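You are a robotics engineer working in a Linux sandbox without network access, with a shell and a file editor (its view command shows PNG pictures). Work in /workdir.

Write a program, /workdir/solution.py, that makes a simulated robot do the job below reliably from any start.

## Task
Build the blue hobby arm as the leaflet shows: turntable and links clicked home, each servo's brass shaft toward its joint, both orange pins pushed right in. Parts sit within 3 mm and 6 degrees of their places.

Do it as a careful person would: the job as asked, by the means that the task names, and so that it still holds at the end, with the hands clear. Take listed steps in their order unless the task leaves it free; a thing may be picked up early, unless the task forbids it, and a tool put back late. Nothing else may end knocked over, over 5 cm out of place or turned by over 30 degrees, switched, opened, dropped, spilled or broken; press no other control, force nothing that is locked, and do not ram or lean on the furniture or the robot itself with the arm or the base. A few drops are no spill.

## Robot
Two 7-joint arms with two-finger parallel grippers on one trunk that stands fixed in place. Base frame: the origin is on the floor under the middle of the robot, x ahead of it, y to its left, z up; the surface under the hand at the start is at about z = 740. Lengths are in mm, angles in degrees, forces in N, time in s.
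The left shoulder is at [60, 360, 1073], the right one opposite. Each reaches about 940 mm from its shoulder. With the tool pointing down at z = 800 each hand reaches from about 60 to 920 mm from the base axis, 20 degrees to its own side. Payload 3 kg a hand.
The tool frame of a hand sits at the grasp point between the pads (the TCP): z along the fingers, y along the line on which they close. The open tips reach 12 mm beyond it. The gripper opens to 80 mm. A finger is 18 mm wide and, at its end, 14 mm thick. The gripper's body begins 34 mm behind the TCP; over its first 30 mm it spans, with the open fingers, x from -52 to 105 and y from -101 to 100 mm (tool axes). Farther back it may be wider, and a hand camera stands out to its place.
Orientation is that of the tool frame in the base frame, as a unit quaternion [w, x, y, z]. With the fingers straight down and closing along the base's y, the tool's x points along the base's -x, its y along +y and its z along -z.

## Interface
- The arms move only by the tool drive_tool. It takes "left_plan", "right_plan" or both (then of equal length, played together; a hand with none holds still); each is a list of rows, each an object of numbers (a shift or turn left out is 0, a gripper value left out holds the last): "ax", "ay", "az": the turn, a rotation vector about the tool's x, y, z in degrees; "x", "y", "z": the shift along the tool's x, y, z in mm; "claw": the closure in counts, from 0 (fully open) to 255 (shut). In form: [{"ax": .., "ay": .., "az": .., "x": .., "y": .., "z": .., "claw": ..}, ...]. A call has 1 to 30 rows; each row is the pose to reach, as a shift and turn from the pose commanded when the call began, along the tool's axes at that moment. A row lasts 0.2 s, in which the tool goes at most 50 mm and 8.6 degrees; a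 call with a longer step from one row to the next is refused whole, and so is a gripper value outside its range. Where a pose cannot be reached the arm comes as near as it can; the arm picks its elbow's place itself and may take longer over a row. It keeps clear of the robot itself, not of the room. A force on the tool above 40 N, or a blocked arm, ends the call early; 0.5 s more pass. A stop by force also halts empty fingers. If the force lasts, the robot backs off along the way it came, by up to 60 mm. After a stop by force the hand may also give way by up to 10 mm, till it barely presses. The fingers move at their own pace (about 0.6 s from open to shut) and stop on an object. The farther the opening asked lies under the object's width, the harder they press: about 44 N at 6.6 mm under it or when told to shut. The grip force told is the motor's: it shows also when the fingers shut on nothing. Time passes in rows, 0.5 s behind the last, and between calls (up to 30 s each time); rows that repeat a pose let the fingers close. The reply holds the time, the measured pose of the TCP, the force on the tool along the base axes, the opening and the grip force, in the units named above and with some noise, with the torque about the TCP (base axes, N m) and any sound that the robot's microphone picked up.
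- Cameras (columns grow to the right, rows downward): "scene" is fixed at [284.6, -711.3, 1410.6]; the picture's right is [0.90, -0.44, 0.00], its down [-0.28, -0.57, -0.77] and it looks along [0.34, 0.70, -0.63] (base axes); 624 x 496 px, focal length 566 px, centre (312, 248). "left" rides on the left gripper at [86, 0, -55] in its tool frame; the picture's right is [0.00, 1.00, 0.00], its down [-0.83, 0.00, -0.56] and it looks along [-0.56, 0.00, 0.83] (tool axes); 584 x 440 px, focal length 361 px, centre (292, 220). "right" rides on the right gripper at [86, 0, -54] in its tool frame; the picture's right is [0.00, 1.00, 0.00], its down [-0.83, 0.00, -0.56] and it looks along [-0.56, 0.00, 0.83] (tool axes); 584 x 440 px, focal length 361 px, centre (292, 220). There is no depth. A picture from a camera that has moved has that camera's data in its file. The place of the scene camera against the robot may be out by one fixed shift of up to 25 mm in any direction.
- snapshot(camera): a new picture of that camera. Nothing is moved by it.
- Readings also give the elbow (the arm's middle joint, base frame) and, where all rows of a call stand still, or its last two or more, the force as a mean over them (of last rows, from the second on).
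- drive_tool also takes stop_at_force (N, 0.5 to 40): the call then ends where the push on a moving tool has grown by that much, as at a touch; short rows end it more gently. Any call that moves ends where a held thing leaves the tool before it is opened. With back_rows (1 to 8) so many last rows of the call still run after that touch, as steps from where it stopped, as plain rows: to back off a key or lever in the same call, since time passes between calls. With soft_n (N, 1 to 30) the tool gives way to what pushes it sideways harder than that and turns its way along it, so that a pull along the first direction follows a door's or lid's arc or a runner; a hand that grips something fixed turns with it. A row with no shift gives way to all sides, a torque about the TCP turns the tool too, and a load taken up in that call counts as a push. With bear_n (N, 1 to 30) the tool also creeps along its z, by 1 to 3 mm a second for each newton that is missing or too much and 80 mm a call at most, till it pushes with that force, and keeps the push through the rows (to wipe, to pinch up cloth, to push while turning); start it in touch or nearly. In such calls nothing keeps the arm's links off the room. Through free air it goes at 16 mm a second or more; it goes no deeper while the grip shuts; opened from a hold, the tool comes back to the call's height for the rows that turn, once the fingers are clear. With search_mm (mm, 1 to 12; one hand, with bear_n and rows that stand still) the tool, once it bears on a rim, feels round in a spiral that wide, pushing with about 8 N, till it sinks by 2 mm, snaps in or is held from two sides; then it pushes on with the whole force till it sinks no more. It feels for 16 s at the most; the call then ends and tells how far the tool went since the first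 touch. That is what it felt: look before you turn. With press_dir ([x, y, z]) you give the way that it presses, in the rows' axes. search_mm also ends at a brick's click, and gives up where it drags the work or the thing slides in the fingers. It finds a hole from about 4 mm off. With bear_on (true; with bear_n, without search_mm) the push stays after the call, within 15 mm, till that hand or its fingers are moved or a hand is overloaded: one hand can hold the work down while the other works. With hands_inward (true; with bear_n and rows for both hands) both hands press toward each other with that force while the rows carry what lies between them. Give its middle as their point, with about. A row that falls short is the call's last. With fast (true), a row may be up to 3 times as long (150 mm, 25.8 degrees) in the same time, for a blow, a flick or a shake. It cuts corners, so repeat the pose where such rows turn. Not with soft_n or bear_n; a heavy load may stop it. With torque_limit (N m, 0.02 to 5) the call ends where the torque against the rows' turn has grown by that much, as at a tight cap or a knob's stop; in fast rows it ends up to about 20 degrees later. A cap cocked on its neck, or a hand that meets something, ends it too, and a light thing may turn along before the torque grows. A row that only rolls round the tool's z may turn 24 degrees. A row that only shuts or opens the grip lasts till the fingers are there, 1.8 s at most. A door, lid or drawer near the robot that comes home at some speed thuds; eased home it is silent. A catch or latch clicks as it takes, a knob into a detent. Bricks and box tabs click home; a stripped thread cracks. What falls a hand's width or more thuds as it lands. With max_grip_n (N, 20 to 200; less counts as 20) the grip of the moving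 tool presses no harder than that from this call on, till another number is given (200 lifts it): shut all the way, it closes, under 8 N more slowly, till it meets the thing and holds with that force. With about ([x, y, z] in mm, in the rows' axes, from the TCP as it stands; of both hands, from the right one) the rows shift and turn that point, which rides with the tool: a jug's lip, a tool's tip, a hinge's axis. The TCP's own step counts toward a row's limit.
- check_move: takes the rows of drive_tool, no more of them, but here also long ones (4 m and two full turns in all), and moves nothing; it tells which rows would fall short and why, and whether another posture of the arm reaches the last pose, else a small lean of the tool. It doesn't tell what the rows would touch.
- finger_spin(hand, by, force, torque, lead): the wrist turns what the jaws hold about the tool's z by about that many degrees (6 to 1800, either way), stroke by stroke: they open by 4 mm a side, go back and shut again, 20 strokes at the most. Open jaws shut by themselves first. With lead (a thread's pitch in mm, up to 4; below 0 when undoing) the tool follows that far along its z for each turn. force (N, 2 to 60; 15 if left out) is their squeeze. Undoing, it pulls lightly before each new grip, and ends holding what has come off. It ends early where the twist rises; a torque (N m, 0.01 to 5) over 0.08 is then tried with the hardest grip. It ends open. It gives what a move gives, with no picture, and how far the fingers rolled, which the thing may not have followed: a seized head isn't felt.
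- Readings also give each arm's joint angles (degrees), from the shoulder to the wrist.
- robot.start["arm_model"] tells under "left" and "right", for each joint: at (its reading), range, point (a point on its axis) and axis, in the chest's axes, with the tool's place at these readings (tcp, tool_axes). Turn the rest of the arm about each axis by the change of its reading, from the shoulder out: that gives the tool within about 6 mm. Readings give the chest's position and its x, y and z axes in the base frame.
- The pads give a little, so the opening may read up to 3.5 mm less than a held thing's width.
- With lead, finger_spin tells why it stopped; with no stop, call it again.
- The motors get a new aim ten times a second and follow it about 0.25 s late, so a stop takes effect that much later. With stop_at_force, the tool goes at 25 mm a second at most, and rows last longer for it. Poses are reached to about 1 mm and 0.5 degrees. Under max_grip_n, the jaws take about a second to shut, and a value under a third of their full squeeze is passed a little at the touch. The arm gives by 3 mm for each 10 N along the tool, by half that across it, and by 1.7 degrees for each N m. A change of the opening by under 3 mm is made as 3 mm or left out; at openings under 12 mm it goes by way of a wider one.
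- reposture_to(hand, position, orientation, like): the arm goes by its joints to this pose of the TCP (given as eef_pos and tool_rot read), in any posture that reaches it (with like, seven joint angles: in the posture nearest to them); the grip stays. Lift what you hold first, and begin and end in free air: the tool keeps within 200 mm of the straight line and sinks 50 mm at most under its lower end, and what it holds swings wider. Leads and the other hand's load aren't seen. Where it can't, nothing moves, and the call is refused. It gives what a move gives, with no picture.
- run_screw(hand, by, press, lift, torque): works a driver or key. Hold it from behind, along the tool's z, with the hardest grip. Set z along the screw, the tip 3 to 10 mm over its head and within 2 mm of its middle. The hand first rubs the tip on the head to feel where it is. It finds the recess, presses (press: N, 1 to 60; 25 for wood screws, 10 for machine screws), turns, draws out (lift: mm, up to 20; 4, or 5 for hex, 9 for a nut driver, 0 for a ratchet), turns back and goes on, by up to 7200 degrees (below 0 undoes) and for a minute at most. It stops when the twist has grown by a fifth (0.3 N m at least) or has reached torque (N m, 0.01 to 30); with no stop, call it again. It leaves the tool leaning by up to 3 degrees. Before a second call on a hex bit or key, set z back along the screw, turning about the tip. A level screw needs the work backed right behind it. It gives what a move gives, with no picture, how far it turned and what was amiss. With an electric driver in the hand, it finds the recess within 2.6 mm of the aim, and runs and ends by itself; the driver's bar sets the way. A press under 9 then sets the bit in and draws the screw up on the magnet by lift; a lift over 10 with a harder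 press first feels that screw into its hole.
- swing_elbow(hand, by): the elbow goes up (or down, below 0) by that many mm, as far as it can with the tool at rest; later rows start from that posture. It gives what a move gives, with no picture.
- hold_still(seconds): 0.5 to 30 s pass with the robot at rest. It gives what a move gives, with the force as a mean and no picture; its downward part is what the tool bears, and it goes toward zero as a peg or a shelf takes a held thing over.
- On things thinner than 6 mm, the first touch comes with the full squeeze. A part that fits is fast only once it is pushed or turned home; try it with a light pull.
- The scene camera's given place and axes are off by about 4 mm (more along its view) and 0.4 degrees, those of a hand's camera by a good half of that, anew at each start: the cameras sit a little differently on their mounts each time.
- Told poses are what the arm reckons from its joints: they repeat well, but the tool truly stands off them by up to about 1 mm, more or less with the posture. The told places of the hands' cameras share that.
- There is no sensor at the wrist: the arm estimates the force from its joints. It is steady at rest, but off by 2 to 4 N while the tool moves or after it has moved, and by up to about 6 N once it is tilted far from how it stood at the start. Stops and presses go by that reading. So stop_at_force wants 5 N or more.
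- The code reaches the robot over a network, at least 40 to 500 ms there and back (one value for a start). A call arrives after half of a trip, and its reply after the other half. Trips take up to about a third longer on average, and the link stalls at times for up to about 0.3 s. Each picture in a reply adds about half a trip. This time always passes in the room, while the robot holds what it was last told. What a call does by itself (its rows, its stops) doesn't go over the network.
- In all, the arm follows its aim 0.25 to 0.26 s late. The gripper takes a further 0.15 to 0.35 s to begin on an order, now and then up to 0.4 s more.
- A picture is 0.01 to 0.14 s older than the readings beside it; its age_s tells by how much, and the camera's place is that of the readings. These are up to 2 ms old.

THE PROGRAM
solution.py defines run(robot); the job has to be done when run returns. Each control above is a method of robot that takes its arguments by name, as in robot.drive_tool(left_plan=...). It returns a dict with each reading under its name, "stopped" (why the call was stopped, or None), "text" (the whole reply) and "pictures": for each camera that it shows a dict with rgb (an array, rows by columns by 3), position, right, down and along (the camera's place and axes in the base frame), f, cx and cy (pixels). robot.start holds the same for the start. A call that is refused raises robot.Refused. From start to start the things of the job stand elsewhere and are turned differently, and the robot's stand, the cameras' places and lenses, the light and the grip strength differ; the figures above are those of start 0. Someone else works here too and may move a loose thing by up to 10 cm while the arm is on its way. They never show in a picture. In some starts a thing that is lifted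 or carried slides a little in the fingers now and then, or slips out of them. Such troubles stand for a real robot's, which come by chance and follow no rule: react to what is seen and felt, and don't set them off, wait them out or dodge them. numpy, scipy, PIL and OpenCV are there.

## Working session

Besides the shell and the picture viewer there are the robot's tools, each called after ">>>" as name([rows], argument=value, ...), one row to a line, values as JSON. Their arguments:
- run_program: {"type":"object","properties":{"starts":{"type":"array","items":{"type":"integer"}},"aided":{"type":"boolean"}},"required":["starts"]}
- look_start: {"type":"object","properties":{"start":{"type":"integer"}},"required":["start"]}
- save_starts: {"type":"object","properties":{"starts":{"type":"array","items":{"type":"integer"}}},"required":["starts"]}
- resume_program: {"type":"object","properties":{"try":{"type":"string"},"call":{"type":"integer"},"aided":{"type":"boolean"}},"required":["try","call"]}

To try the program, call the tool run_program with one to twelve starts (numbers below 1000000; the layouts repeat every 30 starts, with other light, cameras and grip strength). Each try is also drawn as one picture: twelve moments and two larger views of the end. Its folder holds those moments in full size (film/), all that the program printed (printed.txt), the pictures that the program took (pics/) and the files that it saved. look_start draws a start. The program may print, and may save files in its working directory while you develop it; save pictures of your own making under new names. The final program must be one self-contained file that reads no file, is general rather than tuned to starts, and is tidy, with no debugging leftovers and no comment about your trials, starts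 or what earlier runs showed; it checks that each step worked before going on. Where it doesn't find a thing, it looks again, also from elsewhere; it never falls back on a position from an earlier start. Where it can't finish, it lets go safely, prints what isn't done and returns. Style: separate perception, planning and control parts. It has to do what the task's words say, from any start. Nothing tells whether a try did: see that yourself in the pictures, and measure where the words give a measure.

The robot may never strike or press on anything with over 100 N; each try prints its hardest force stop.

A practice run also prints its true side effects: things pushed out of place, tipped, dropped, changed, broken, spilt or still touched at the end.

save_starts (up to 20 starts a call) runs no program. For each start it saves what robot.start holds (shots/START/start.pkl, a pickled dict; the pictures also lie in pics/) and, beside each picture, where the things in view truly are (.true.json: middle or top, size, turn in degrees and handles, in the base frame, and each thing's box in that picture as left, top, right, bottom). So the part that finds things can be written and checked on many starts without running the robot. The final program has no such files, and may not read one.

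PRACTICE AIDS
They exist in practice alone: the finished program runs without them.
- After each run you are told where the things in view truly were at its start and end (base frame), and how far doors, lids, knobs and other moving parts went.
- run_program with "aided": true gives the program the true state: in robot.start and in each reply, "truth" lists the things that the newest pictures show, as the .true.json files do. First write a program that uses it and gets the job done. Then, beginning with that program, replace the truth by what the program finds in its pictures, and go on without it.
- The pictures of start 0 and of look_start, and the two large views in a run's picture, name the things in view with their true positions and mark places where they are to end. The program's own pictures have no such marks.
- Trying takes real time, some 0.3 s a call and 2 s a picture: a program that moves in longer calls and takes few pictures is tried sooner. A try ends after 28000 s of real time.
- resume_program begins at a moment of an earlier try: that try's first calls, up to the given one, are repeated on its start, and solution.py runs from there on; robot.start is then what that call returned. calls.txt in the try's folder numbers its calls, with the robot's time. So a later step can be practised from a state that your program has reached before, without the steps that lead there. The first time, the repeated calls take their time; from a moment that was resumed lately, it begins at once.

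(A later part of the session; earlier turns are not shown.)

View /workdir/m_scene.png

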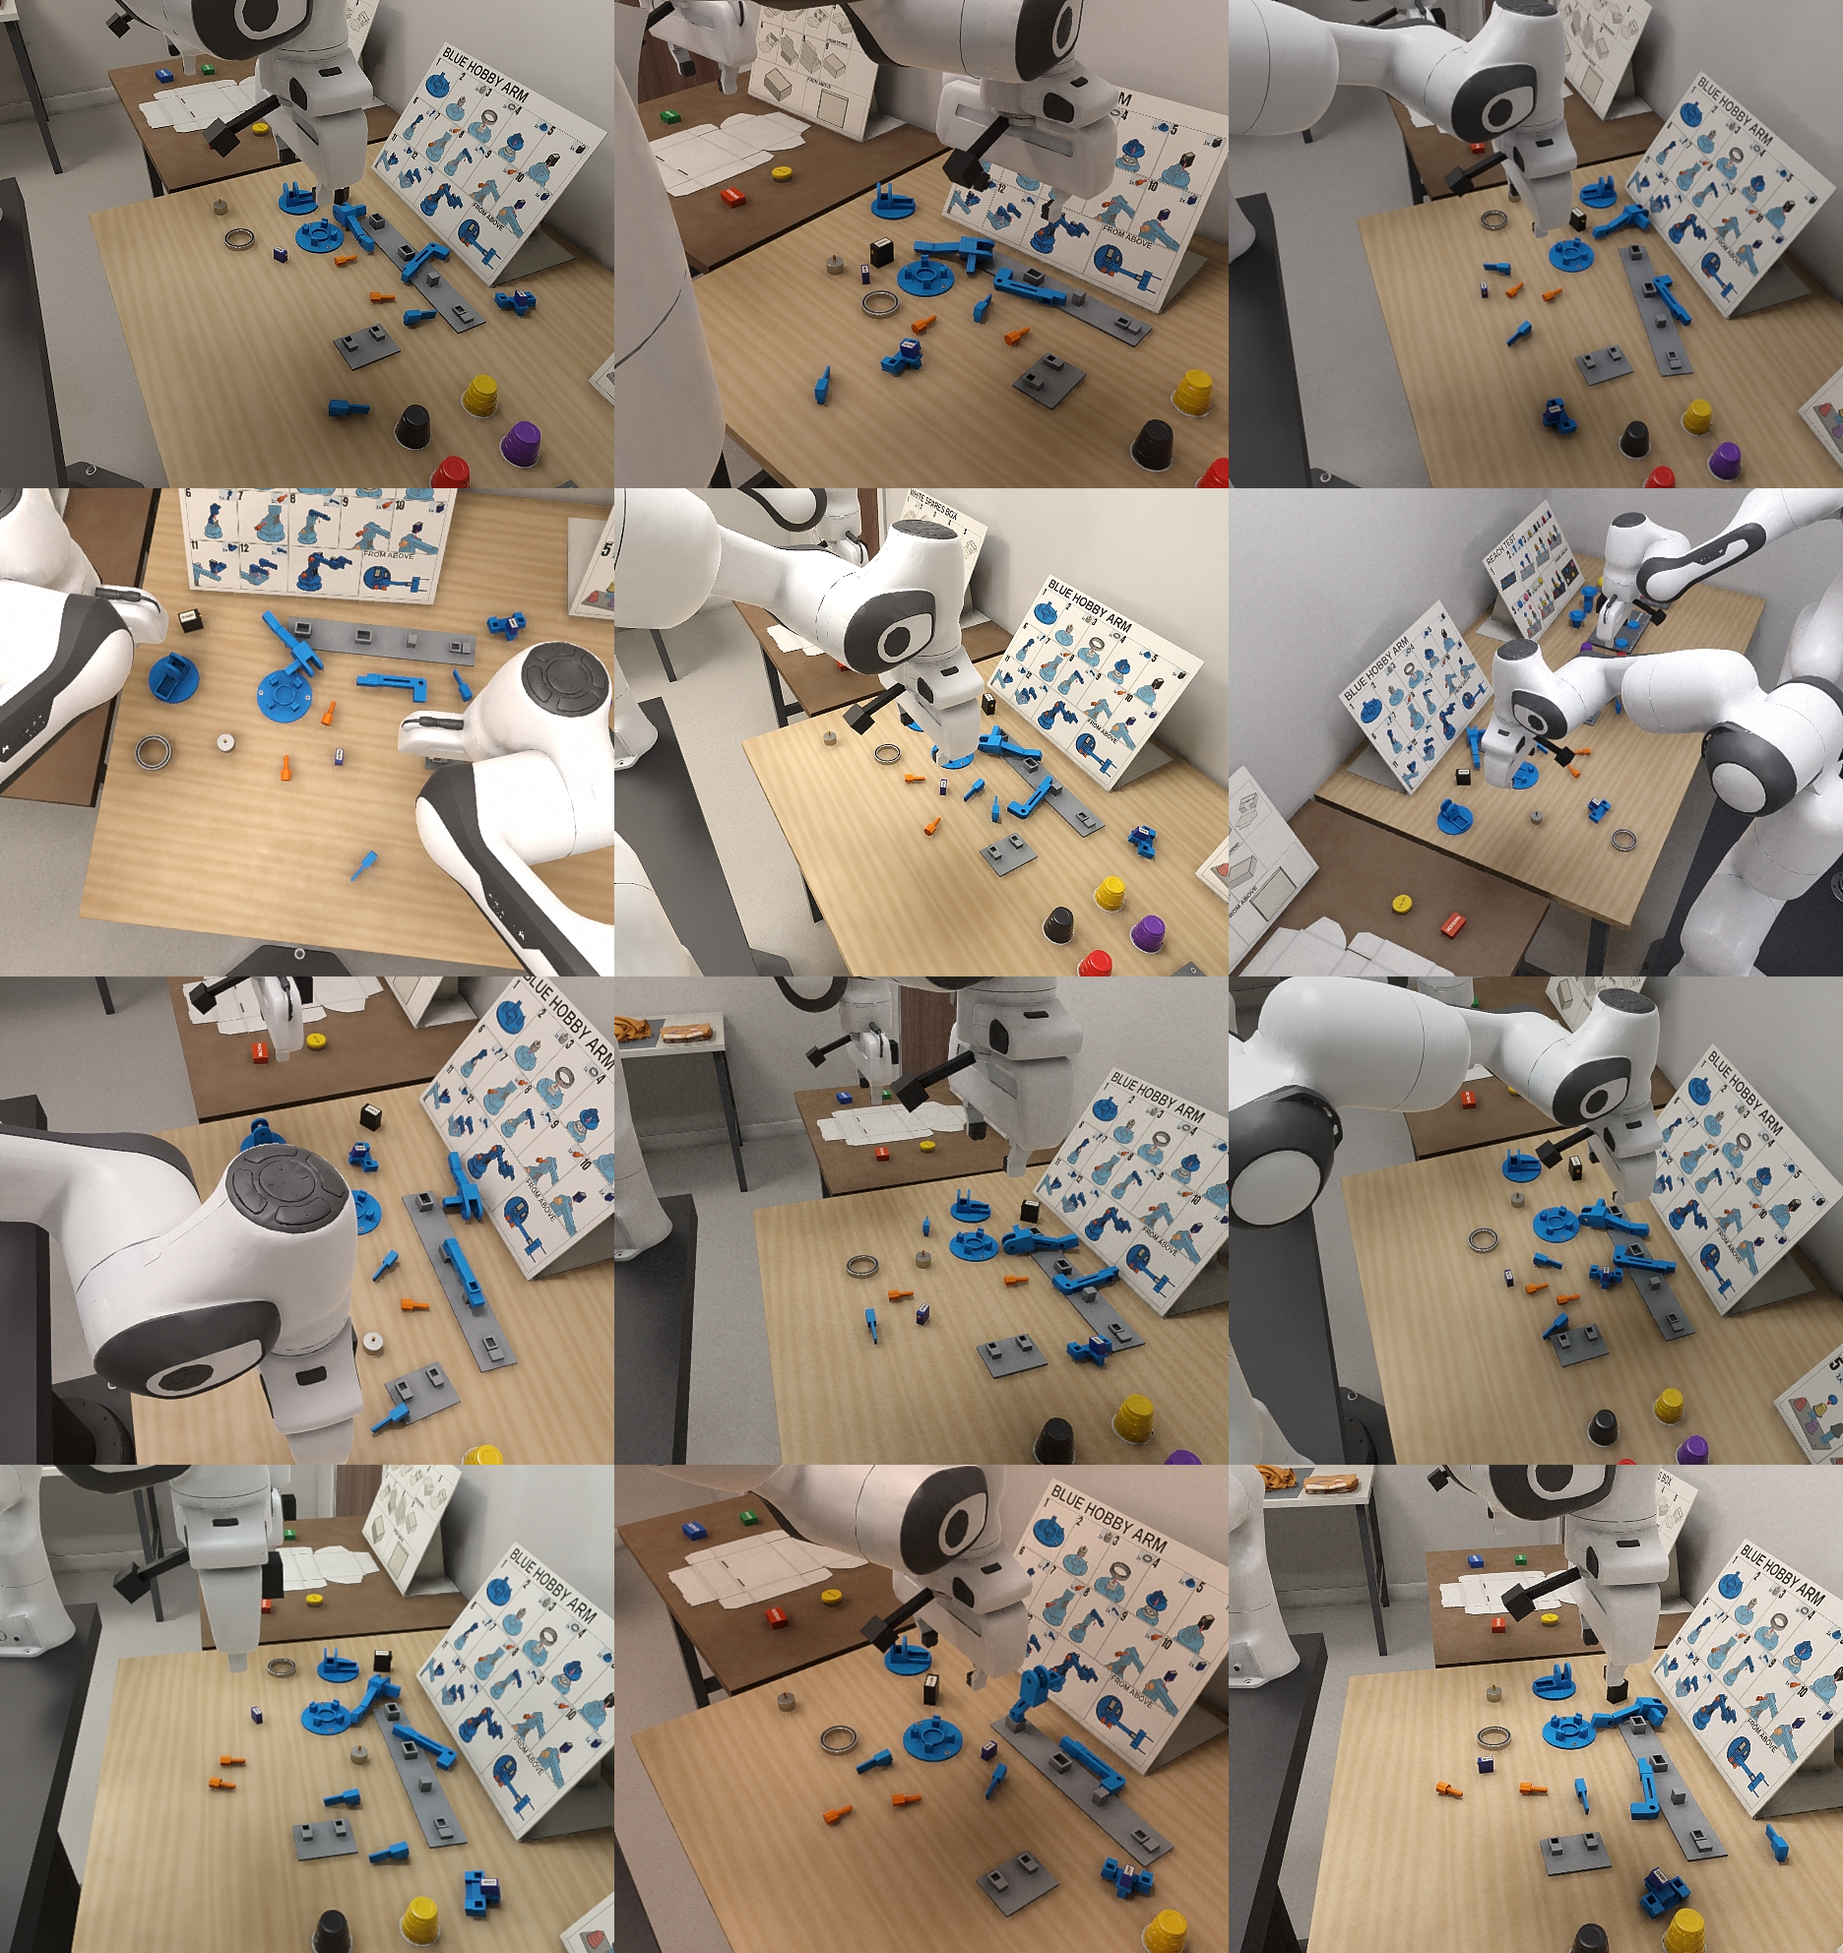

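```bash
cd /workdir; python3 -c "
import json,glob
for s in range(30):
    t={}
    for c in ['scene','left','right']:
      for x in json.load(open(f'shots/{s}/pics/000_{c}.true.json'))['things']:
        t[x['name']+str(x.get('centre'))]=x
    print('==',s, '; '.join(f\"{x['name'].replace('gripper ','').replace(' link','')} {x.get('centre')} y{x.get('yaw')} t{x.get('tilt')}\" for x in t.values() if x['name'] not in ('target cup','screw pack')))
" | sed 's/\.0//g; s/, /,/g' | head -70; python3 -c "
import json
for s in range(30):
  for x in json.load(open(f'/workdir/shots/{s}/pics/000_scene.true.json'))['things']:
    if 'yaw' not in x or 'stand' in x['name'] and s<3: print(s,x)
"
```

```text
== 0 base motor [529,177,755] y86 t0; ring bearing [530,70,745] y128 t0; large servo [766,105,760] y129 t0; small servo [578,-11,752] y29 t0; palm [880,-288,756] y68 t15; finger [718,-246,749] y-8 t12; finger [532,-346,749] y-23 t12; joint pin [690,-179,748] y-117 t90; joint pin [682,-69,748] y-94 t90; turntable [683,135,766] y-100 t0; upper arm [750,-1,759] y88 t104; forearm [798,-144,753] y-155 t89; finger stand [615,-255,747] y-90 t0
== 1 base motor [589,139,755] y-72 t0; ring bearing [572,19,745] y-91 t0; large servo [655,98,760] y-98 t0; small servo [603,83,752] y142 t0; palm [511,-91,756] y98 t15; finger [666,-104,749] y16 t12; finger [404,-48,749] y37 t12; joint pin [584,-61,748] y-95 t90; joint pin [655,-176,748] y-100 t90; turntable [792,206,766] y-138 t0; upper arm [729,10,756] y-147 t91; forearm [752,-129,754] y-77 t100; finger stand [615,-255,747] y-90 t0; link stand [777,-148,753] y-90 t0
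== 2 base motor [674,278,755] y89 t0; ring bearing [607,220,745] y-90 t0; large servo [767,144,760] y14 t0; small servo [524,27,752] y-10 t0; palm [548,-277,756] y4 t15; finger [566,74,749] y142 t12; finger [549,-98,749] y-156 t12; joint pin [644,-24,748] y-75 t90; joint pin [582,12,748] y-60 t90; turntable [851,222,766] y82 t0; upper arm [854,96,759] y13 t104; forearm [851,-119,750] y-88 t83; finger stand [665,-205,747] y-90 t0; link stand [808,-111,753] y-103 t0
== 3 base motor [577,148,755] y171 t0; ring bearing [550,263,745] y-86 t0; large servo [778,236,760] y23 t0; small servo [574,-34,752] y-89 t0; palm [831,-296,756] y18 t15; finger [409,-88,749] y145 t12; finger [717,-223,749] y26 t12; joint pin [549,48,748] y-84 t90; joint pin [648,-12,748] y-105 t90; turntable [679,252,766] y68 t0; upper arm [748,74,759] y-133 t104; forearm [702,-109,748] y91 t90; finger stand [615,-205,747] y-90 t0
== 4 base motor [457,134,755] y-14 t0; ring bearing [546,30,745] y-95 t0; large servo [825,50,760] y-12 t0; small servo [595,-117,752] y142 t0; palm [839,-407,756] y-51 t15; finger [653,-213,749] y51 t12; finger [642,-155,749] y-165 t12; joint pin [561,-64,748] y-122 t90; joint pin [530,-186,748] y-64 t90; turntable [673,97,766] y168 t0; upper arm [781,-90,768] y173 t106; forearm [735,-221,752] y19 t90; finger stand [615,-305,747] y-90 t0; grease tin [725,400,748] y-80 t0; white spares box right front ear [569,503,741] yNone tNone
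== 5 base motor [523,123,755] y157 t0; ring bearing [319,92,745] y97 t0; large servo [733,96,760] y118 t0; small servo [634,-138,752] y44 t0; palm [406,40,756] y169 t15; finger [615,-84,749] y164 t12; finger [492,-320,749] y-63 t12; joint pin [506,-50,748] y-120 t90; joint pin [511,-120,748] y-57 t90; turntable [693,207,766] y73 t0; upper arm [751,-18,759] y-54 t104; forearm [744,-259,753] y-178 t90; finger stand [565,-255,747] y-90 t0
== 6 base motor [623,-169,755] y-110 t0; ring bearing [481,-32,745] y39 t0; large servo [760,252,760] y-145 t0; small servo [583,50,752] y-126 t0; palm [717,170,756] y1 t15; finger [681,-53,749] y-146 t12; finger [611,-277,752] y-165 t18; joint pin [512,50,748] y-105 t90; joint pin [705,-125,748] y-110 t90; turntable [557,241,766] y-180 t0; upper arm [845,65,759] y-98 t104; forearm [785,-102,764] y-90 t0; finger stand [668,-251,747] y-82 t0
== 7 base motor [564,94,755] y-171 t0; ring bearing [458,114,745] y63 t0; large servo [813,170,760] y-130 t0; small servo [518,-44,752] y-45 t0; palm [725,-190,756] y91 t15; finger [605,199,749] y69 t12; finger [437,-46,749] y-94 t12; joint pin [501,17,748] y-98 t90; joint pin [697,-6,748] y-101 t90; turntable [712,233,766] y-115 t0; upper arm [783,81,762] y163 t108; forearm [810,-41,752] y6 t90; finger stand [615,-155,747] y-90 t0
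== 8 base motor [566,95,755] y97 t0; ring bearing [473,18,745] y67 t0; large servo [705,136,760] y-5 t0; small servo [492,-90,752] y178 t0; palm [660,-140,756] y61 t15; finger [536,-215,749] y-156 t12; finger [570,-77,749] y-34 t12; joint pin [535,-122,748] y-91 t90; joint pin [580,-163,748] y-92 t90; turntable [605,189,766] y-107 t0; upper arm [731,-17,762] y140 t108; forearm [743,-128,753] y-32 t91; link stand [735,-135,753] y-90 t0; finger stand [565,-255,747] y-90 t0; hobby arm leaflet [918,-71,873] y-90 t0
== 9 base motor [653,-148,755] y-25 t0; ring bearing [562,135,745] y154 t0; large servo [759,102,760] y74 t0; small servo [497,-19,752] y-158 t0; palm [746,-432,756] y159 t15; finger [604,-242,749] y177 t12; finger [645,-353,749] y-178 t12; joint pin [448,-125,748] y-100 t90; joint pin [429,-176,748] y-113 t90; turntable [672,111,766] y-102 t0; upper arm [718,-17,759] y52 t104; forearm [759,-146,752] y133 t92; finger stand [565,-305,747] y-90 t0; grease tin [675,400,748] y-80 t0
== 10 base motor [467,161,755] y11 t0; ring bearing [498,41,745] y-179 t0; large servo [673,48,760] y135 t0; small servo [670,-110,752] y100 t0; palm [675,-380,756] y30 t15; finger [640,-164,749] y-153 t12; finger [516,-37,749] y173 t12; joint pin [430,-88,748] y-90 t90; joint pin [520,-118,748] y-114 t90; turntable [696,154,766] y-129 t0; upper arm [756,-103,812] y-90 t1; forearm [773,-211,752] y94 t102; finger stand [565,-305,747] y-90 t0; link stand [741,-217,753] y-90 t0; grease tin [675,400,748] y-80 t0
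== 11 base motor [508,149,755] y-156 t0; ring bearing [492,18,745] y98 t0; large servo [732,105,760] y114 t0; small servo [469,-60,752] y-89 t0; palm [651,-343,756] y-67 t15; finger [830,-290,749] y80 t12; finger [600,-159,749] y-90 t12; joint pin [534,-124,748] y-109 t90; joint pin [412,-106,748] y-126 t90; turntable [625,163,766] y95 t0; upper arm [733,15,759] y8 t105; forearm [690,-154,751] y78 t86; finger stand [565,-255,747] y-90 t0; link stand [735,-135,753] y-90 t0
== 12 base motor [564,171,755] y56 t0; ring bearing [614,104,745] y84 t0; large servo [722,24,760] y104 t0; small servo [439,-4,752] y-114 t0; palm [626,-96,756] y-166 t15; finger [873,-369,749] y-68 t12; finger [532,-266,749] y-32 t12; joint pin [548,-71,748] y-83 t90; joint pin [551,-168,748] y-110 t90; turntable [720,106,766] y-107 t0; upper arm [850,-107,767] y-21 t86; forearm [807,-263,752] y-147 t88; finger stand [615,-305,747] y-90 t0; grease tin [725,400,748] y-80 t0; white spares box right front ear [569,503,741] yNone tNone
== 13 base motor [627,-130,755] y-142 t0; ring bearing [518,138,745] y94 t0; large servo [664,9,760] y-160 t0; small servo [546,-104,752] y-96 t0; palm [636,-389,756] y179 t15; finger [586,-372,749] y102 t12; finger [452,-105,749] y168 t12; joint pin [508,-49,748] y-88 t90; joint pin [496,-201,748] y-91 t90; turntable [640,127,766] y-83 t0; upper arm [757,-8,762] y74 t108; forearm [717,-211,752] y-110 t97; finger stand [565,-305,747] y-90 t0; grease tin [675,400,748] y-80 t0
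== 14 base motor [556,110,755] y-159 t0; ring bearing [440,-82,745] y174 t0; large servo [787,124,760] y-137 t0; small servo [523,-38,752] y178 t0; palm [664,-317,756] y32 t15; finger [621,-79,749] y108 t12; finger [643,-186,749] y-85 t12; joint pin [448,6,748] y-90 t90; joint pin [456,-162,748] y-105 t90; turntable [686,189,766] y-109 t0; upper arm [736,46,759] y-174 t104; forearm [771,-77,752] y-59 t90; finger stand [565,-255,747] y-90 t0
== 15 base motor [689,67,755] y-112 t0; ring bearing [450,96,745] y170 t0; large servo [743,160,760] y-51 t0; small servo [600,-131,752] y-18 t0; palm [423,-82,756] y-25 t15; finger [617,34,746] y41 t90; finger [638,-244,749] y-115 t12; joint pin [500,-143,748] y-116 t90; joint pin [539,-202,748] y-107 t90; turntable [558,142,766] y72 t0; upper arm [738,0,767] y106 t86; forearm [779,-267,751] y90 t98; grease tin [675,400,748] y-80 t0; finger stand [565,-305,747] y-90 t0
== 16 base motor [524,-7,755] y-48 t0; ring bearing [577,74,745] y-115 t0; large servo [707,11,760] y152 t0; small servo [562,-139,752] y-72 t0; palm [653,-378,756] y155 t15; finger [443,-393,752] y-22 t18; finger [471,-134,749] y107 t12; joint pin [598,-261,748] y-56 t90; joint pin [663,-287,748] y-97 t90; turntable [729,123,766] y122 t0; upper arm [750,-121,812] y-90 t1; forearm [774,-246,750] y-81 t75; link stand [735,-235,753] y-90 t0; finger stand [453,-362,747] y-79 t0
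== 17 base motor [697,-94,755] y18 t0; ring bearing [569,149,745] y58 t0; large servo [808,87,760] y14 t0; small servo [604,57,752] y1 t0; palm [853,-291,760] y70 t21; finger [515,3,749] y-176 t12; finger [756,-59,749] y-73 t12; joint pin [604,-31,748] y-127 t90; joint pin [565,-94,748] y-63 t90; turntable [692,146,766] y40 t0; upper arm [826,-14,761] y127 t107; forearm [839,-155,753] y2 t90; finger stand [665,-255,747] y-90 t0
== 18 base motor [531,-22,755] y-14 t0; ring bearing [557,152,745] y-34 t0; large servo [711,135,760] y80 t0; small servo [459,-116,752] y38 t0; palm [757,-342,756] y-44 t15; finger [654,20,752] y-141 t89; finger [647,-95,749] y133 t12; joint pin [452,-58,748] y-74 t90; joint pin [586,-60,748] y-87 t90; turntable [674,246,766] y-134 t0; upper arm [724,51,759] y-144 t104; forearm [726,-130,754] y-80 t102; finger stand [565,-255,747] y-90 t0
== 19 base motor [509,56,755] y-120 t0; ring bearing [410,184,745] y-21 t0; large servo [754,279,760] y-70 t0; small servo [519,119,752] y-22 t0; palm [666,-230,756] y-171 t15; finger [389,-100,749] y-128 t12; finger [666,129,750] y107 t110; joint pin [622,-60,748] y-110 t90; joint pin [556,-3,748] y-85 t90; turntable [542,246,766] y52 t0; upper arm [756,147,759] y29 t104; forearm [734,-53,753] y163 t90; finger stand [565,-155,747] y-90 t0; grease tin [675,550,748] y-80 t0; white spares box right front ear [519,653,741] yNone tNone
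== 20 base motor [708,-124,755] y67 t0; ring bearing [561,25,745] y-84 t0; large servo [740,144,760] y65 t0; small servo [677,-57,752] y-79 t0; palm [866,-306,759] y162 t17; finger [622,73,749] y103 t12; finger [632,-68,749] y-73 t12; joint pin [570,-48,748] y-123 t90; joint pin [570,-104,748] y-68 t90; turntable [624,218,766] y30 t0; upper arm [870,-18,759] y13 t94; forearm [850,-156,753] y171 t90; grease tin [775,450,748] y-80 t0; finger stand [665,-255,747] y-90 t0; white spares box right front ear [619,553,741] yNone tNone
== 21 base motor [740,157,755] y173 t0; ring bearing [539,171,745] y104 t0; large servo [801,175,760] y28 t0; small servo [578,3,752] y3 t0; palm [674,-81,756] y83 t15; finger [871,-255,749] y50 t12; finger [555,86,749] y137 t12; joint pin [594,-80,748] y-96 t90; joint pin [691,-23,748] y-63 t90; turntable [703,250,766] y-84 t0; upper arm [818,64,767] y-49 t102; forearm [796,-30,753] y153 t91; finger stand [615,-205,747] y-90 t0; link stand [785,-85,753] y-90 t0; grease tin [725,500,748] y-80 t0
== 22 base motor [486,-77,755] y-107 t0; ring bearing [435,40,745] y-1 t0; large servo [713,107,760] y-151 t0; small servo [638,-79,752] y162 t0; palm [661,-239,756] y-123 t15; finger [803,-342,749] y154 t12; finger [346,-129,749] y45 t12; joint pin [662,-144,748] y-127 t90; joint pin [559,-176,748] y-119 t90; turntable [585,142,766] y-67 t0; upper arm [736,7,759] y48 t104; forearm [744,-110,753] y-89 t90; finger stand [565,-255,747] y-90 t0
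== 23 base motor [655,-132,755] y-8 t0; ring bearing [584,81,745] y60 t0; large servo [825,34,760] y88 t0; small servo [608,-105,752] y136 t0; palm [876,-343,756] y48 t15; finger [359,-191,749] y113 t12; finger [489,-19,749] y165 t12; joint pin [548,-104,748] y-76 t90; joint pin [652,-222,748] y-59 t90; turntable [755,134,766] y13 t0; upper arm [830,-42,756] y48 t93; forearm [752,-182,752] y155 t90; finger stand [615,-305,747] y-90 t0
== 24 base motor [587,127,755] y-85 t0; ring bearing [368,103,745] y-21 t0; large servo [558,61,760] y-74 t0; small servo [428,-41,752] y13 t0; palm [824,-339,756] y-103 t15; finger [483,-70,749] y177 t12; finger [515,-8,749] y113 t12; joint pin [536,-157,748] y-78 t90; joint pin [475,-183,748] y-76 t90; turntable [696,101,766] y-88 t0; upper arm [779,-47,756] y41 t92; forearm [656,-230,748] y101 t90; finger stand [565,-305,747] y-90 t0; link stand [735,-185,753] y-90 t0
== 25 base motor [447,-136,755] y140 t0; ring bearing [483,111,745] y131 t0; large servo [716,46,760] y-57 t0; small servo [510,37,752] y-64 t0; palm [614,-132,756] y140 t15; finger [493,-335,749] y-70 t12; finger [487,-22,749] y63 t12; joint pin [535,-113,748] y-103 t90; joint pin [535,-192,748] y-93 t90; turntable [646,182,766] y-61 t0; upper arm [757,-50,812] y-87 t1; forearm [749,-182,764] y-87 t0; finger stand [565,-255,747] y-90 t0
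== 26 base motor [772,182,755] y-163 t0; ring bearing [511,154,745] y169 t0; large servo [669,110,760] y5 t0; small servo [422,11,752] y146 t0; palm [646,-97,756] y8 t15; finger [611,-331,749] y32 t12; finger [466,-155,749] y-87 t12; joint pin [495,-24,748] y-124 t90; joint pin [563,-109,748] y-91 t90; turntable [617,199,766] y89 t0; upper arm [720,-9,772] y-33 t95; forearm [727,-190,753] y-6 t90; link stand [735,-135,753] y-90 t0; finger stand [565,-255,747] y-90 t0; hobby arm leaflet [918,-17,873] y-93 t0
== 27 base motor [615,213,755] y-37 t0; ring bearing [492,87,745] y-75 t0; large servo [720,138,760] y-3 t0; small servo [528,-19,752] y-122 t0; palm [663,-329,756] y-68 t15; finger [474,-271,749] y104 t12; finger [787,-229,749] y-91 t12; joint pin [556,-58,748] y-92 t90; joint pin [594,-175,748] y-70 t90; turntable [516,204,766] y113 t0; upper arm [741,-22,760] y160 t105; forearm [661,-198,748] y85 t90; finger stand [565,-255,747] y-90 t0; grease tin [675,450,748] y-80 t0
== 28 base motor [517,64,755] y88 t0; ring bearing [541,242,745] y-118 t0; large servo [747,162,760] y-45 t0; small servo [516,19,752] y75 t0; palm [631,-109,756] y61 t15; finger [526,147,749] y33 t12; finger [484,-219,749] y-74 t12; joint pin [424,57,748] y-88 t90; joint pin [543,-67,748] y-56 t90; turntable [663,281,766] y9 t0; upper arm [671,91,762] y103 t108; forearm [683,-30,752] y36 t90; finger stand [565,-205,747] y-90 t0; link stand [735,-85,753] y-90 t0
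== 29 base motor [436,48,755] y37 t0; ring bearing [441,-199,745] y-46 t0; large servo [753,-4,760] y44 t0; small servo [522,-123,752] y-76 t0; palm [618,-429,756] y112 t15; finger [331,-179,749] y-147 t12; finger [625,-263,749] y-66 t12; joint pin [499,-80,748] y-118 t90; joint pin [544,-180,748] y-96 t90; turntable [647,34,766] y91 t0; upper arm [679,-75,759] y102 t104; forearm [734,-148,753] y153 t91; finger stand [565,-355,747] y-90 t0; grease tin [675,350,748] y-80 t0
0 {'name': 'finger stand', 'centre': [615.0, -255.0, 747.0], 'size': [62.0, 84.0, 15.0], 'yaw': -90.0, 'tilt': 0, 'foot_top_z': [740.0, 755.0], 'box': [338, 328, 407, 377]}
1 {'name': 'finger stand', 'centre': [615.0, -255.0, 747.0], 'size': [62.0, 84.0, 15.0], 'yaw': -90.0, 'tilt': 0, 'foot_top_z': [740.0, 755.0], 'box': [404, 357, 480, 417]}
1 {'name': 'link stand', 'centre': [777.0, -148.0, 753.0], 'size': [320.0, 56.0, 26.0], 'yaw': -90.0, 'tilt': 0, 'foot_top_z': [740.0, 766.0], 'box': [350, 251, 547, 353]}
2 {'name': 'finger stand', 'centre': [665.0, -205.0, 747.0], 'size': [62.0, 84.0, 15.0], 'yaw': -90.0, 'tilt': 0, 'foot_top_z': [740.0, 755.0], 'box': [351, 350, 412, 393]}
2 {'name': 'link stand', 'centre': [808.0, -111.0, 753.0], 'size': [320.0, 56.0, 26.0], 'yaw': -103.0, 'tilt': 0, 'foot_top_z': [740.0, 766.0], 'box': [395, 248, 472, 383]}
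4 {'name': 'white spares box right front ear', 'centre': [569.0, 503.0, 741.0], 'handles': [[546.0, 507.0, 741.0]], 'moves': 'turns', 'axis': [0.0, 1.0, 0.0], 'pivot': [598.0, 502.0, 741.0], 'now': -0.0, 'shut_open': [90.0, 0.0], 'box': [191, 160, 214, 171]}
12 {'name': 'white spares box right front ear', 'centre': [569.0, 503.0, 741.0], 'handles': [[546.0, 507.0, 741.0]], 'moves': 'turns', 'axis': [0.0, 1.0, 0.0], 'pivot': [598.0, 502.0, 741.0], 'now': -0.0, 'shut_open': [90.0, 0.0], 'box': [201, 184, 227, 195]}
19 {'name': 'white spares box right front ear', 'centre': [519.0, 653.0, 741.0], 'handles': [[496.0, 657.0, 741.0]], 'moves': 'turns', 'axis': [0.0, 1.0, 0.0], 'pivot': [548.0, 652.0, 741.0], 'now': -0.0, 'shut_open': [90.0, 0.0], 'box': [164, 113, 174, 123]}
20 {'name': 'white spares box right front ear', 'centre': [619.0, 553.0, 741.0], 'handles': [[596.0, 557.0, 741.0]], 'moves': 'turns', 'axis': [0.0, 1.0, 0.0], 'pivot': [648.0, 553.0, 741.0], 'now': -0.0, 'shut_open': [90.0, 0.0], 'box': [156, 184, 186, 196]}
```

>>> look_start(start=3)

```text
time_s: 0.0
left_eef_pos: [631.1, 284.9, 1024.8]
left_tool_rot: [-0.001, 0.0, 1.0, 0.0]
left_ft_force: [0.0, 0.0, 0.0]
left_ft_torque: [0.0, 0.0, 0.0]
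left_grip_width: 80.1
left_grasp_force: 0.1
left_joint angles: [5.5, 7.4, 2.0, 116.2, -0.3, 56.5, 7.7]
left_elbow: [182.0, 345.0, 1376.2]
right_eef_pos: [543.8, -193.5, 982.8]
right_tool_rot: [0.0, -0.001, 1.0, 0.0]
right_ft_force: [0.0, 0.0, 0.0]
right_ft_torque: [0.0, 0.0, 0.0]
right_grip_width: 80.1
right_grasp_force: 0.0
right_joint angles: [14.4, 0.4, 4.6, 132.1, -0.1, 47.5, 18.9]
right_elbow: [141.0, -332.9, 1387.9]
chest position: [-0.1, 0.1, 1073.1]
chest axes: [[1.0, 0.0004, 0.0], [-0.0004, 1.0, 0.0], [0.0, 0.0, 1.0]]
pictures: runs/003_start3/pics/000_scene.png, runs/003_start3/pics/000_right.png, runs/003_start3/pics/000_left.png
```

```bash
cd /workdir; python3 -c "
import json
seen=set()
for s in range(30):
 for c in ['scene','left','right']:
  for x in json.load(open(f'/workdir/shots/{s}/pics/000_{c}.true.json'))['things']:
    if x['name'] not in seen: print(s,x); seen.add(x['name'])
"; ls runs runs/003_start3 runs/003_start3/pics
```

```text
0 {'name': 'base motor', 'centre': [529.0, 177.0, 755.0], 'size': [28.0, 28.0, 30.0], 'yaw': 86.0, 'tilt': 0, 'foot_top_z': [740.0, 770.0], 'box': [216, 202, 232, 219]}
0 {'name': 'ring bearing', 'centre': [530.0, 70.0, 745.0], 'size': [58.0, 58.0, 10.0], 'yaw': 128.0, 'tilt': 0, 'foot_top_z': [740.0, 750.0], 'box': [228, 232, 259, 255]}
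0 {'name': 'large servo', 'centre': [766.0, 105.0, 760.0], 'size': [20.0, 34.0, 40.0], 'yaw': 129.0, 'tilt': 0, 'foot_top_z': [740.0, 780.0], 'box': [339, 189, 355, 209]}
0 {'name': 'small servo', 'centre': [578.0, -11.0, 752.0], 'size': [12.0, 23.0, 24.0], 'yaw': 29.0, 'tilt': 0, 'foot_top_z': [740.0, 764.0], 'box': [278, 250, 292, 268]}
0 {'name': 'gripper palm', 'centre': [880.0, -288.0, 756.0], 'size': [44.0, 60.0, 37.0], 'yaw': 68.0, 'tilt': 15, 'foot_top_z': [732.0, 779.0], 'box': [502, 295, 545, 322]}
0 {'name': 'gripper finger', 'centre': [718.0, -246.0, 749.0], 'size': [55.0, 13.0, 26.0], 'yaw': -8.0, 'tilt': 12, 'foot_top_z': [731.0, 767.0], 'box': [409, 314, 444, 331]}
0 {'name': 'joint pin', 'centre': [690.0, -179.0, 748.0], 'size': [16.0, 16.0, 41.0], 'yaw': -117.0, 'tilt': 90, 'foot_top_z': [740.0, 756.0], 'box': [376, 297, 402, 307]}
0 {'name': 'turntable', 'centre': [683.0, 135.0, 766.0], 'size': [84.0, 84.0, 52.0], 'yaw': -100.0, 'tilt': 0, 'foot_top_z': [740.0, 792.0], 'box': [283, 184, 323, 219]}
0 {'name': 'upper arm link', 'centre': [750.0, -1.0, 759.0], 'size': [54.0, 56.0, 134.0], 'yaw': 88.0, 'tilt': 104, 'foot_top_z': [716.0, 802.0], 'box': [338, 205, 380, 256]}
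0 {'name': 'forearm link', 'centre': [798.0, -144.0, 753.0], 'size': [115.0, 17.0, 39.0], 'yaw': -155.0, 'tilt': 89, 'foot_top_z': [742.0, 763.0], 'box': [407, 246, 457, 287]}
0 {'name': 'finger stand', 'centre': [615.0, -255.0, 747.0], 'size': [62.0, 84.0, 15.0], 'yaw': -90.0, 'tilt': 0, 'foot_top_z': [740.0, 755.0], 'box': [338, 328, 407, 377]}
0 {'name': 'target cup', 'centre': [595.0, -410.0, 762.0], 'size': [50.0, 50.0, 45.0], 'yaw': 90.0, 'tilt': 180, 'foot_top_z': [740.0, 785.0], 'box': [400, 411, 439, 458]}
0 {'name': 'screw pack', 'centre': [605.0, 445.0, 748.0], 'size': [46.0, 30.0, 17.0], 'yaw': -98.0, 'tilt': 0, 'foot_top_z': [740.0, 757.0]}
1 {'name': 'link stand', 'centre': [777.0, -148.0, 753.0], 'size': [320.0, 56.0, 26.0], 'yaw': -90.0, 'tilt': 0, 'foot_top_z': [740.0, 766.0], 'box': [350, 251, 547, 353]}
4 {'name': 'grease tin', 'centre': [725.0, 400.0, 748.0], 'size': [39.0, 39.0, 17.0], 'yaw': -80.0, 'tilt': 0, 'foot_top_z': [740.0, 757.0]}
4 {'name': 'white spares box right front ear', 'centre': [569.0, 503.0, 741.0], 'handles': [[546.0, 507.0, 741.0]], 'moves': 'turns', 'axis': [0.0, 1.0, 0.0], 'pivot': [598.0, 502.0, 741.0], 'now': -0.0, 'shut_open': [90.0, 0.0], 'box': [191, 160, 214, 171]}
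8 {'name': 'hobby arm leaflet', 'centre': [918.0, -71.0, 873.0], 'size': [420.0, 193.0, 265.0], 'yaw': -90.0, 'tilt': 0, 'foot_top_z': [740.0, 1005.0], 'box': [427, 68, 624, 347]}
runs:
003_start3

runs/003_start3:
pics

runs/003_start3/pics:
000_left.json
000_left.png
000_right.json
000_right.png
000_scene.json
000_scene.png
```

View /workdir/runs/003_start3/pics/000_scene.png

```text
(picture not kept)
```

```bash
mkdir -p /workdir/dev; cd /workdir; cat > dev/lib0.py <<'EOF'
import math, pickle
import numpy as np
from scipy.spatial.transform import Rotation as Rot

DOWN = np.array([[-1.0, 0, 0], [0, 1, 0], [0, 0, -1]])
CAM_P = np.array([86.0, 0, -55])

def rot(axis, deg):
    axis = np.asarray(axis, float)
    return Rot.from_rotvec(axis / np.linalg.norm(axis) * math.radians(deg)).as_matrix()

def quat_to_R(q):
    return Rot.from_quat([q[1], q[2], q[3], q[0]]).as_matrix()

def R_to_quat(R):
    q = Rot.from_matrix(R).as_quat()
    return [float(q[3]), float(q[0]), float(q[1]), float(q[2])]

class Bot:
    def __init__(s, robot):
        s.r = robot; s.last = robot.start; s.n = 0
    def pose(s, h):
        return np.array(s.last[h + '_eef_pos']), quat_to_R(s.last[h + '_tool_rot'])
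    def move(s, h, p, R, claw=None, step=45, **kw):
        for it in range(4):
            p0, R0 = s.pose(h)
            d = R0.T @ (np.array(p, float) - p0)
            rv = Rot.from_matrix(R0.T @ R).as_rotvec(degrees=True)
            n = max(1, math.ceil(max(np.linalg.norm(d) / step, np.linalg.norm(rv) / 8)))
            rows = []
            for i in range(1, min(n, 30) + 1):
                row = dict(zip(('x', 'y', 'z', 'ax', 'ay', 'az'), map(float, np.r_[d, rv] * i / n)))
                if claw is not None: row['claw'] = claw
                rows.append(row)
            s.last = s.r.drive_tool(**{h + '_plan': rows}, **kw)
            if n <= 30: break
        p1, R1 = s.pose(h)
        print('move', h, np.round(p, 1), 'err', np.round(p1 - p, 1), round(float(np.degrees(Rot.from_matrix(R1.T @ R).magnitude())), 2), s.last['stopped'], list(s.last['pictures']), s.last['time_s'])
        return s.last
    def snap(s, cam, name=None):
        r = s.r.snapshot(camera=cam)
        pic = r['pictures'][cam]
        pickle.dump(r, open(f'snap_{name or s.n}.pkl', 'wb')); s.n += 1
        return r
EOF
cat dev/lib0.py > solution.py; cat >> solution.py <<'EOF'

def run(robot):
    b = Bot(robot)
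    R = rot([0, 1, 0], -29) @ DOWN
    r = b.move('right', [800, -71, 990], R)
    print(r['text'])
    r = b.snap('right', 'all')
    print(r['text'])
    up = np.array([0.454, 0, 0.891]); nrm = np.array([-0.891, 0, 0.454])
    c = np.array([940, -71, 873.0])
    for i, u in enumerate([75, 0, -70]):
        for j, y in enumerate([140, 45, -45, -140]):
            cam = c + up * u + np.array([0, y, 0]) + nrm * 140
            b.move('right', cam - R @ CAM_P, R)
            b.snap('right', f'leaf{i}{j}')
EOF
```

```text
(no output)
```

>>> run_program(starts=[0], aided=true)

```text
start 0: the program ran to its end; ended at 26 s after 26 calls; force stops 0; side effects: none; picture: runs/004_start0/film.png
truly, at the start (base frame, mm): base motor middle [529.0, 177.0, 755.0], turned 86.0 degrees; ring bearing middle [530.0, 70.0, 745.0], turned 128.0 degrees; large servo middle [766.0, 105.0, 760.0], turned 129.0 degrees; small servo middle [578.0, -11.0, 752.0], turned 29.0 degrees; gripper palm middle [880.0, -288.0, 756.0], turned 68.0 degrees; gripper finger middle [718.0, -246.0, 749.0], turned -8.0 degrees; gripper finger middle [532.0, -346.0, 749.0], turned -23.0 degrees; joint pin middle [690.0, -179.0, 748.0], turned -117.0 degrees; joint pin middle [682.0, -69.0, 748.0], turned -94.0 degrees; turntable middle [683.0, 135.0, 766.0], turned -100.0 degrees; upper arm link middle [750.0, -1.0, 759.0], turned 88.0 degrees; forearm link middle [798.0, -144.0, 753.0], turned -155.0 degrees; finger stand middle [615.0, -255.0, 747.0], turned -90.0 degrees; target cup middle [595.0, -410.0, 762.0], turned 90.0 degrees; screw pack middle [605.0, 445.0, 748.0], turned -98.0 degrees; target cup middle [705.0, -410.0, 762.0], turned 90.0 degrees
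truly, at the end (base frame, mm): base motor middle [529.0, 177.0, 755.0], turned 86.0 degrees; ring bearing middle [530.0, 70.0, 745.0], turned 128.0 degrees; large servo middle [766.0, 105.0, 760.0], turned 129.0 degrees; small servo middle [578.0, -11.0, 752.0], turned 29.0 degrees; gripper palm middle [880.0, -288.0, 756.0], turned 68.0 degrees; gripper finger middle [718.0, -246.0, 749.0], turned -8.0 degrees; gripper finger middle [532.0, -346.0, 749.0], turned -23.0 degrees; joint pin middle [690.0, -179.0, 748.0], turned -117.0 degrees; joint pin middle [682.0, -69.0, 748.0], turned -94.0 degrees; turntable middle [683.0, 135.0, 766.0], turned -100.0 degrees; upper arm link middle [750.0, -1.0, 759.0], turned 88.0 degrees; forearm link middle [798.0, -144.0, 753.0], turned -155.0 degrees; link stand middle [785.0, -135.0, 753.0], turned -90.0 degrees; hobby arm leaflet middle [973.0, -28.0, 873.0], turned -92.0 degrees; target cup middle [705.0, -410.0, 762.0], turned 90.0 degrees; finger stand middle [615.0, -255.0, 747.0], turned -90.0 degrees
move right [800 -71 990] err [-0.2  0.2  0.6] 0.17 None [] 2.3
time_s: 2.3
left_eef_pos: [502.0, 221.2, 1045.9]
left_tool_rot: [0.0, -0.002, 1.0, 0.0]
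left_ft_force: [0.5, -0.9, 0.3]
left_ft_torque: [0.1, 0.04, -0.04]
left_grip_width: 80.0
left_grasp_force: 0.0
left_joint angles: [10.7, -12.8, 6.5, 136.7, 1.8, 56.0, 16.2]
left_elbow: [68.0, 348.9, 1399.0]
right_eef_pos: [799.8, -70.8, 990.6]
right_tool_rot: [0.25, -0.001, 0.968, 0.001]
right_ft_force: [-1.0, -0.4, -0.7]
right_ft_torque: [-0.11, -0.26, 0.11]
right_grip_width: 80.0
right_grasp_force: 0.0
right_joint angles: [20.6, 37.2, 2.0, 85.3, -22.0, 32.1, 37.8]
right_elbow: [299.2, -267.2, 1274.9]
right joints allow a turn about the tool's z of: [120.0, -260.0]
chest position: [-0.2, 0.1, 1072.9]
chest axes: [[1.0, 0.0001, 0.0002], [-0.0001, 1.0, 0.0], [-0.0002, 0.0, 1.0]]
taken
move right [951.2  69.  997. ] err [-79.2 -73.4  -3.9] 0.45 None [] 4.7
move right [951.2 -26.  997. ] err [-78.3  19.7  -3.9] 0.37 None [] 6.3
move right [ 951.2 -116.   997. ] err [-73.5 100.   -3.3] 0.12 None [] 8.0
move right [ 951.2 -211.   997. ] err [-20.5  48.   -1.7] 0.45 None [] 10.4
move right [917.1  69.  930.1] err [  11.5 -223.2   62.1] 0.36 None [] 11.9
move right [917.1 -26.  930.1] err [   8.4 -117.6   57.5] 0.36 None [] 13.4
move right [ 917.1 -116.   930.1] err [ 0.2  1.  -0.4] 0.25 None [] 15.2
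move right [ 917.1 -211.   930.1] err [ 0.2 -1.   0.8] 0.21 None [] 17.2
move right [885.4  69.  867.8] err [  13.1 -129.2   28.4] 0.21 None [] 19.6
move right [885.4 -26.  867.8] err [ 1.3 -9.8  6.7] 0.21 None [] 21.2
move right [ 885.4 -116.   867.8] err [0.4 2.1 0.5] 0.32 None [] 23.3
move right [ 885.4 -211.   867.8] err [ 0.  -1.5 -0.2] 0.41 None [] 25.1
```

```bash
cd /workdir/runs/004_start0; ls . pics film; cat calls.txt | cut -c1-250 | head -30; python3 -c "
import pickle
r=pickle.load(open('snap_leaf00.pkl','rb')); print(r.keys()); print(r['text']); print(r['truth'])"
```

```text
.:
calls.txt
film
film.png
pics
printed.txt
snap_all.pkl
snap_leaf00.pkl
snap_leaf01.pkl
snap_leaf02.pkl
snap_leaf03.pkl
snap_leaf10.pkl
snap_leaf11.pkl
snap_leaf12.pkl
snap_leaf13.pkl
snap_leaf20.pkl
snap_leaf21.pkl
snap_leaf22.pkl
snap_leaf23.pkl
solution.py

film:
00_0s.png
01_0s.png
02_6s.png
03_6s.png
04_12s.png
05_12s.png
06_17s.png
07_17s.png
08_23s.png
09_23s.png
10_26s.png
11_26s.png

pics:
000_left.json
000_left.png
000_right.json
000_right.png
000_scene.json
000_scene.png
002_right.json
002_right.png
004_right.json
004_right.png
007_right.json
007_right.png
009_right.json
009_right.png
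011_right.json
011_right.png
014_right.json
014_right.png
016_right.json
016_right.png
018_right.json
018_right.png
021_right.json
021_right.png
023_right.json
023_right.png
025_right.json
025_right.png
028_right.json
028_right.png
030_right.json
030_right.png
1 2.3 s drive_tool
2 2.6 s snapshot
3 4.7 s drive_tool
4 5.0 s snapshot
5 6.3 s drive_tool
6 6.6 s snapshot
7 8.0 s drive_tool
8 8.3 s snapshot
9 10.4 s drive_tool
10 10.7 s snapshot
11 11.9 s drive_tool
12 12.2 s snapshot
13 13.4 s drive_tool
14 13.7 s snapshot
15 15.2 s drive_tool
16 15.5 s snapshot
17 17.2 s drive_tool
18 17.5 s snapshot
19 19.6 s drive_tool
20 19.9 s snapshot
21 21.2 s drive_tool
22 21.6 s snapshot
23 23.3 s drive_tool
24 23.6 s snapshot
25 25.1 s drive_tool
26 25.5 s snapshot
dict_keys(['stopped', 'text', 'taken', 'truth', 'pictures'])
taken
[{'name': 'base motor', 'centre': [529.0, 177.0, 755.0], 'size': [28.0, 28.0, 30.0], 'yaw': 86.0, 'tilt': 0, 'foot_top_z': [740.0, 770.0]}, {'name': 'ring bearing', 'centre': [530.0, 70.0, 745.0], 'size': [58.0, 58.0, 10.0], 'yaw': 128.0, 'tilt': 0, 'foot_top_z': [740.0, 750.0]}, {'name': 'large servo', 'centre': [766.0, 105.0, 760.0], 'size': [20.0, 34.0, 40.0], 'yaw': 129.0, 'tilt': 0, 'foot_top_z': [740.0, 780.0]}, {'name': 'small servo', 'centre': [578.0, -11.0, 752.0], 'size': [12.0, 23.0, 24.0], 'yaw': 29.0, 'tilt': 0, 'foot_top_z': [740.0, 764.0]}, {'name': 'gripper palm', 'centre': [880.0, -288.0, 756.0], 'size': [44.0, 60.0, 37.0], 'yaw': 68.0, 'tilt': 15, 'foot_top_z': [732.0, 779.0]}, {'name': 'gripper finger', 'centre': [718.0, -246.0, 749.0], 'size': [55.0, 13.0, 26.0], 'yaw': -8.0, 'tilt': 12, 'foot_top_z': [731.0, 767.0]}, {'name': 'gripper finger', 'centre': [532.0, -346.0, 749.0], 'size': [55.0, 13.0, 26.0], 'yaw': -23.0, 'tilt': 12, 'foot_top_z':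 [731.0, 767.0]}, {'name': 'joint pin', 'centre': [690.0, -179.0, 748.0], 'size': [16.0, 16.0, 41.0], 'yaw': -117.0, 'tilt': 90, 'foot_top_z': [740.0, 756.0]}, {'name': 'joint pin', 'centre': [682.0, -69.0, 748.0], 'size': [16.0, 16.0, 41.0], 'yaw': -94.0, 'tilt': 90, 'foot_top_z': [740.0, 756.0]}, {'name': 'turntable', 'centre': [683.0, 135.0, 766.0], 'size': [84.0, 84.0, 52.0], 'yaw': -100.0, 'tilt': 0, 'foot_top_z': [740.0, 792.0]}, {'name': 'upper arm link', 'centre': [750.0, -1.0, 759.0], 'size': [54.0, 56.0, 134.0], 'yaw': 88.0, 'tilt': 104, 'foot_top_z': [716.0, 802.0]}, {'name': 'forearm link', 'centre': [798.0, -144.0, 753.0], 'size': [115.0, 17.0, 39.0], 'yaw': -155.0, 'tilt': 89, 'foot_top_z': [742.0, 763.0]}, {'name': 'hobby arm leaflet', 'centre': [973.0, -28.0, 873.0], 'size': [420.0, 193.0, 265.0], 'yaw': -92.0, 'tilt': 0, 'foot_top_z': [740.0, 1005.0]}, {'name': 'link stand', 'centre': [785.0, -135.0, 753.0], 'size': [320.0, 56.0, 26.0], 'yaw': -90.0, 'tilt': 0, 'foot_top_z': [740.0, 766.0]}, {'name': 'screw pack', 'centre': [605.0, 445.0, 748.0], 'size': [46.0, 30.0, 17.0], 'yaw': -98.0, 'tilt': 0, 'foot_top_z': [740.0, 757.0]}, {'name': 'finger stand', 'centre': [615.0, -255.0, 747.0], 'size': [62.0, 84.0, 15.0], 'yaw': -90.0, 'tilt': 0, 'foot_top_z': [740.0, 755.0]}]
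```

View /workdir/runs/004_start0/film.png

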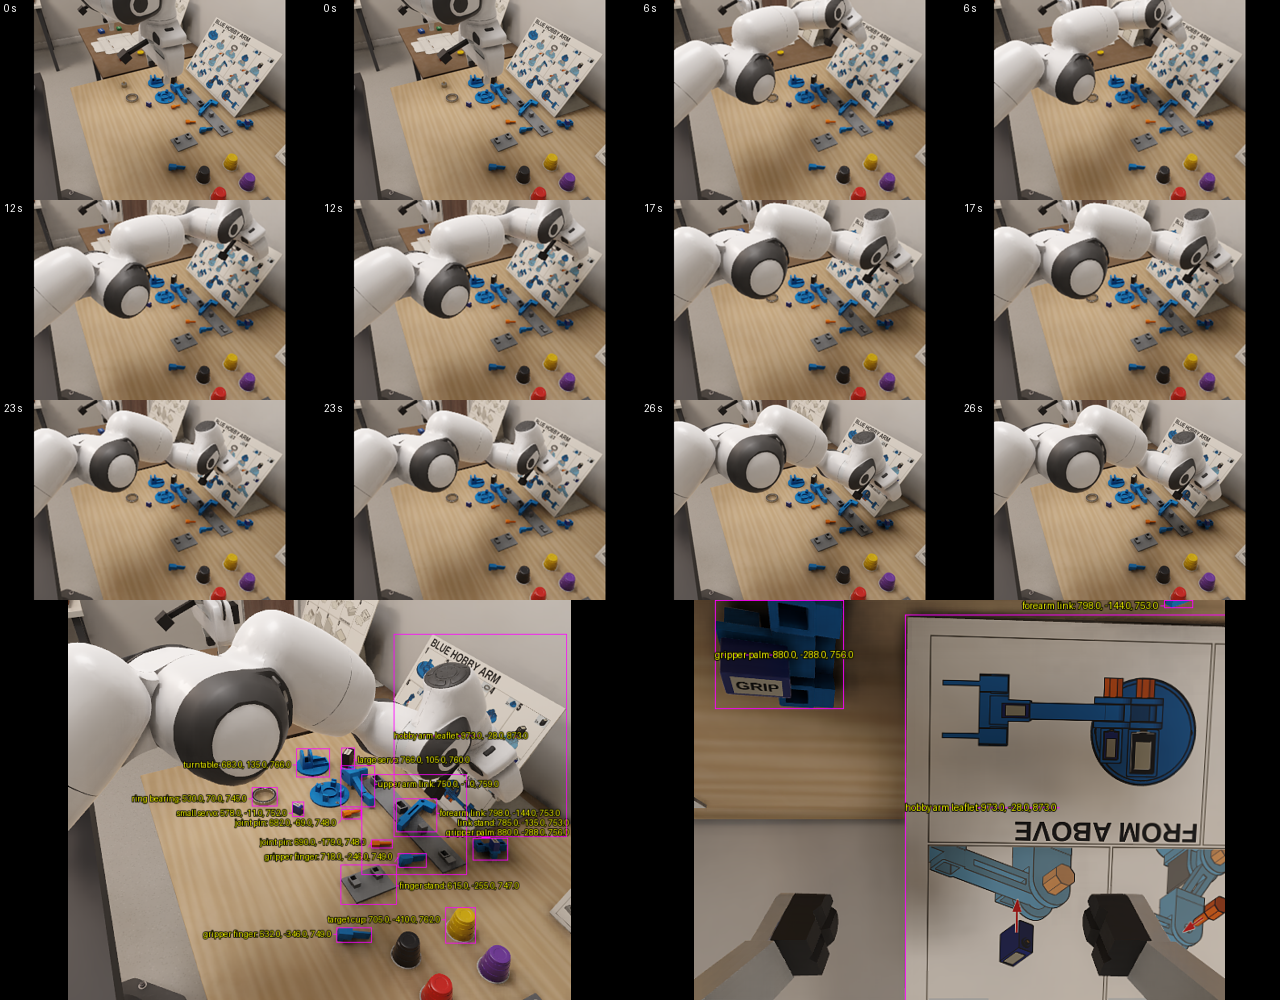

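```bash
cd /workdir/runs/004_start0; python3 -c "
import pickle,numpy as np,cv2
from PIL import Image
def g(n): return pickle.load(open(f'snap_{n}.pkl','rb'))['pictures']['right']['rgb'][::-1,::-1]
Image.fromarray(np.vstack([np.hstack([g(n) for n in r]) for r in [['all','leaf00','leaf03'],['leaf12','leaf20','leaf21'],['leaf13','leaf22','leaf23']]])).save('/workdir/m.png')
"
```

```text
(no output)
```

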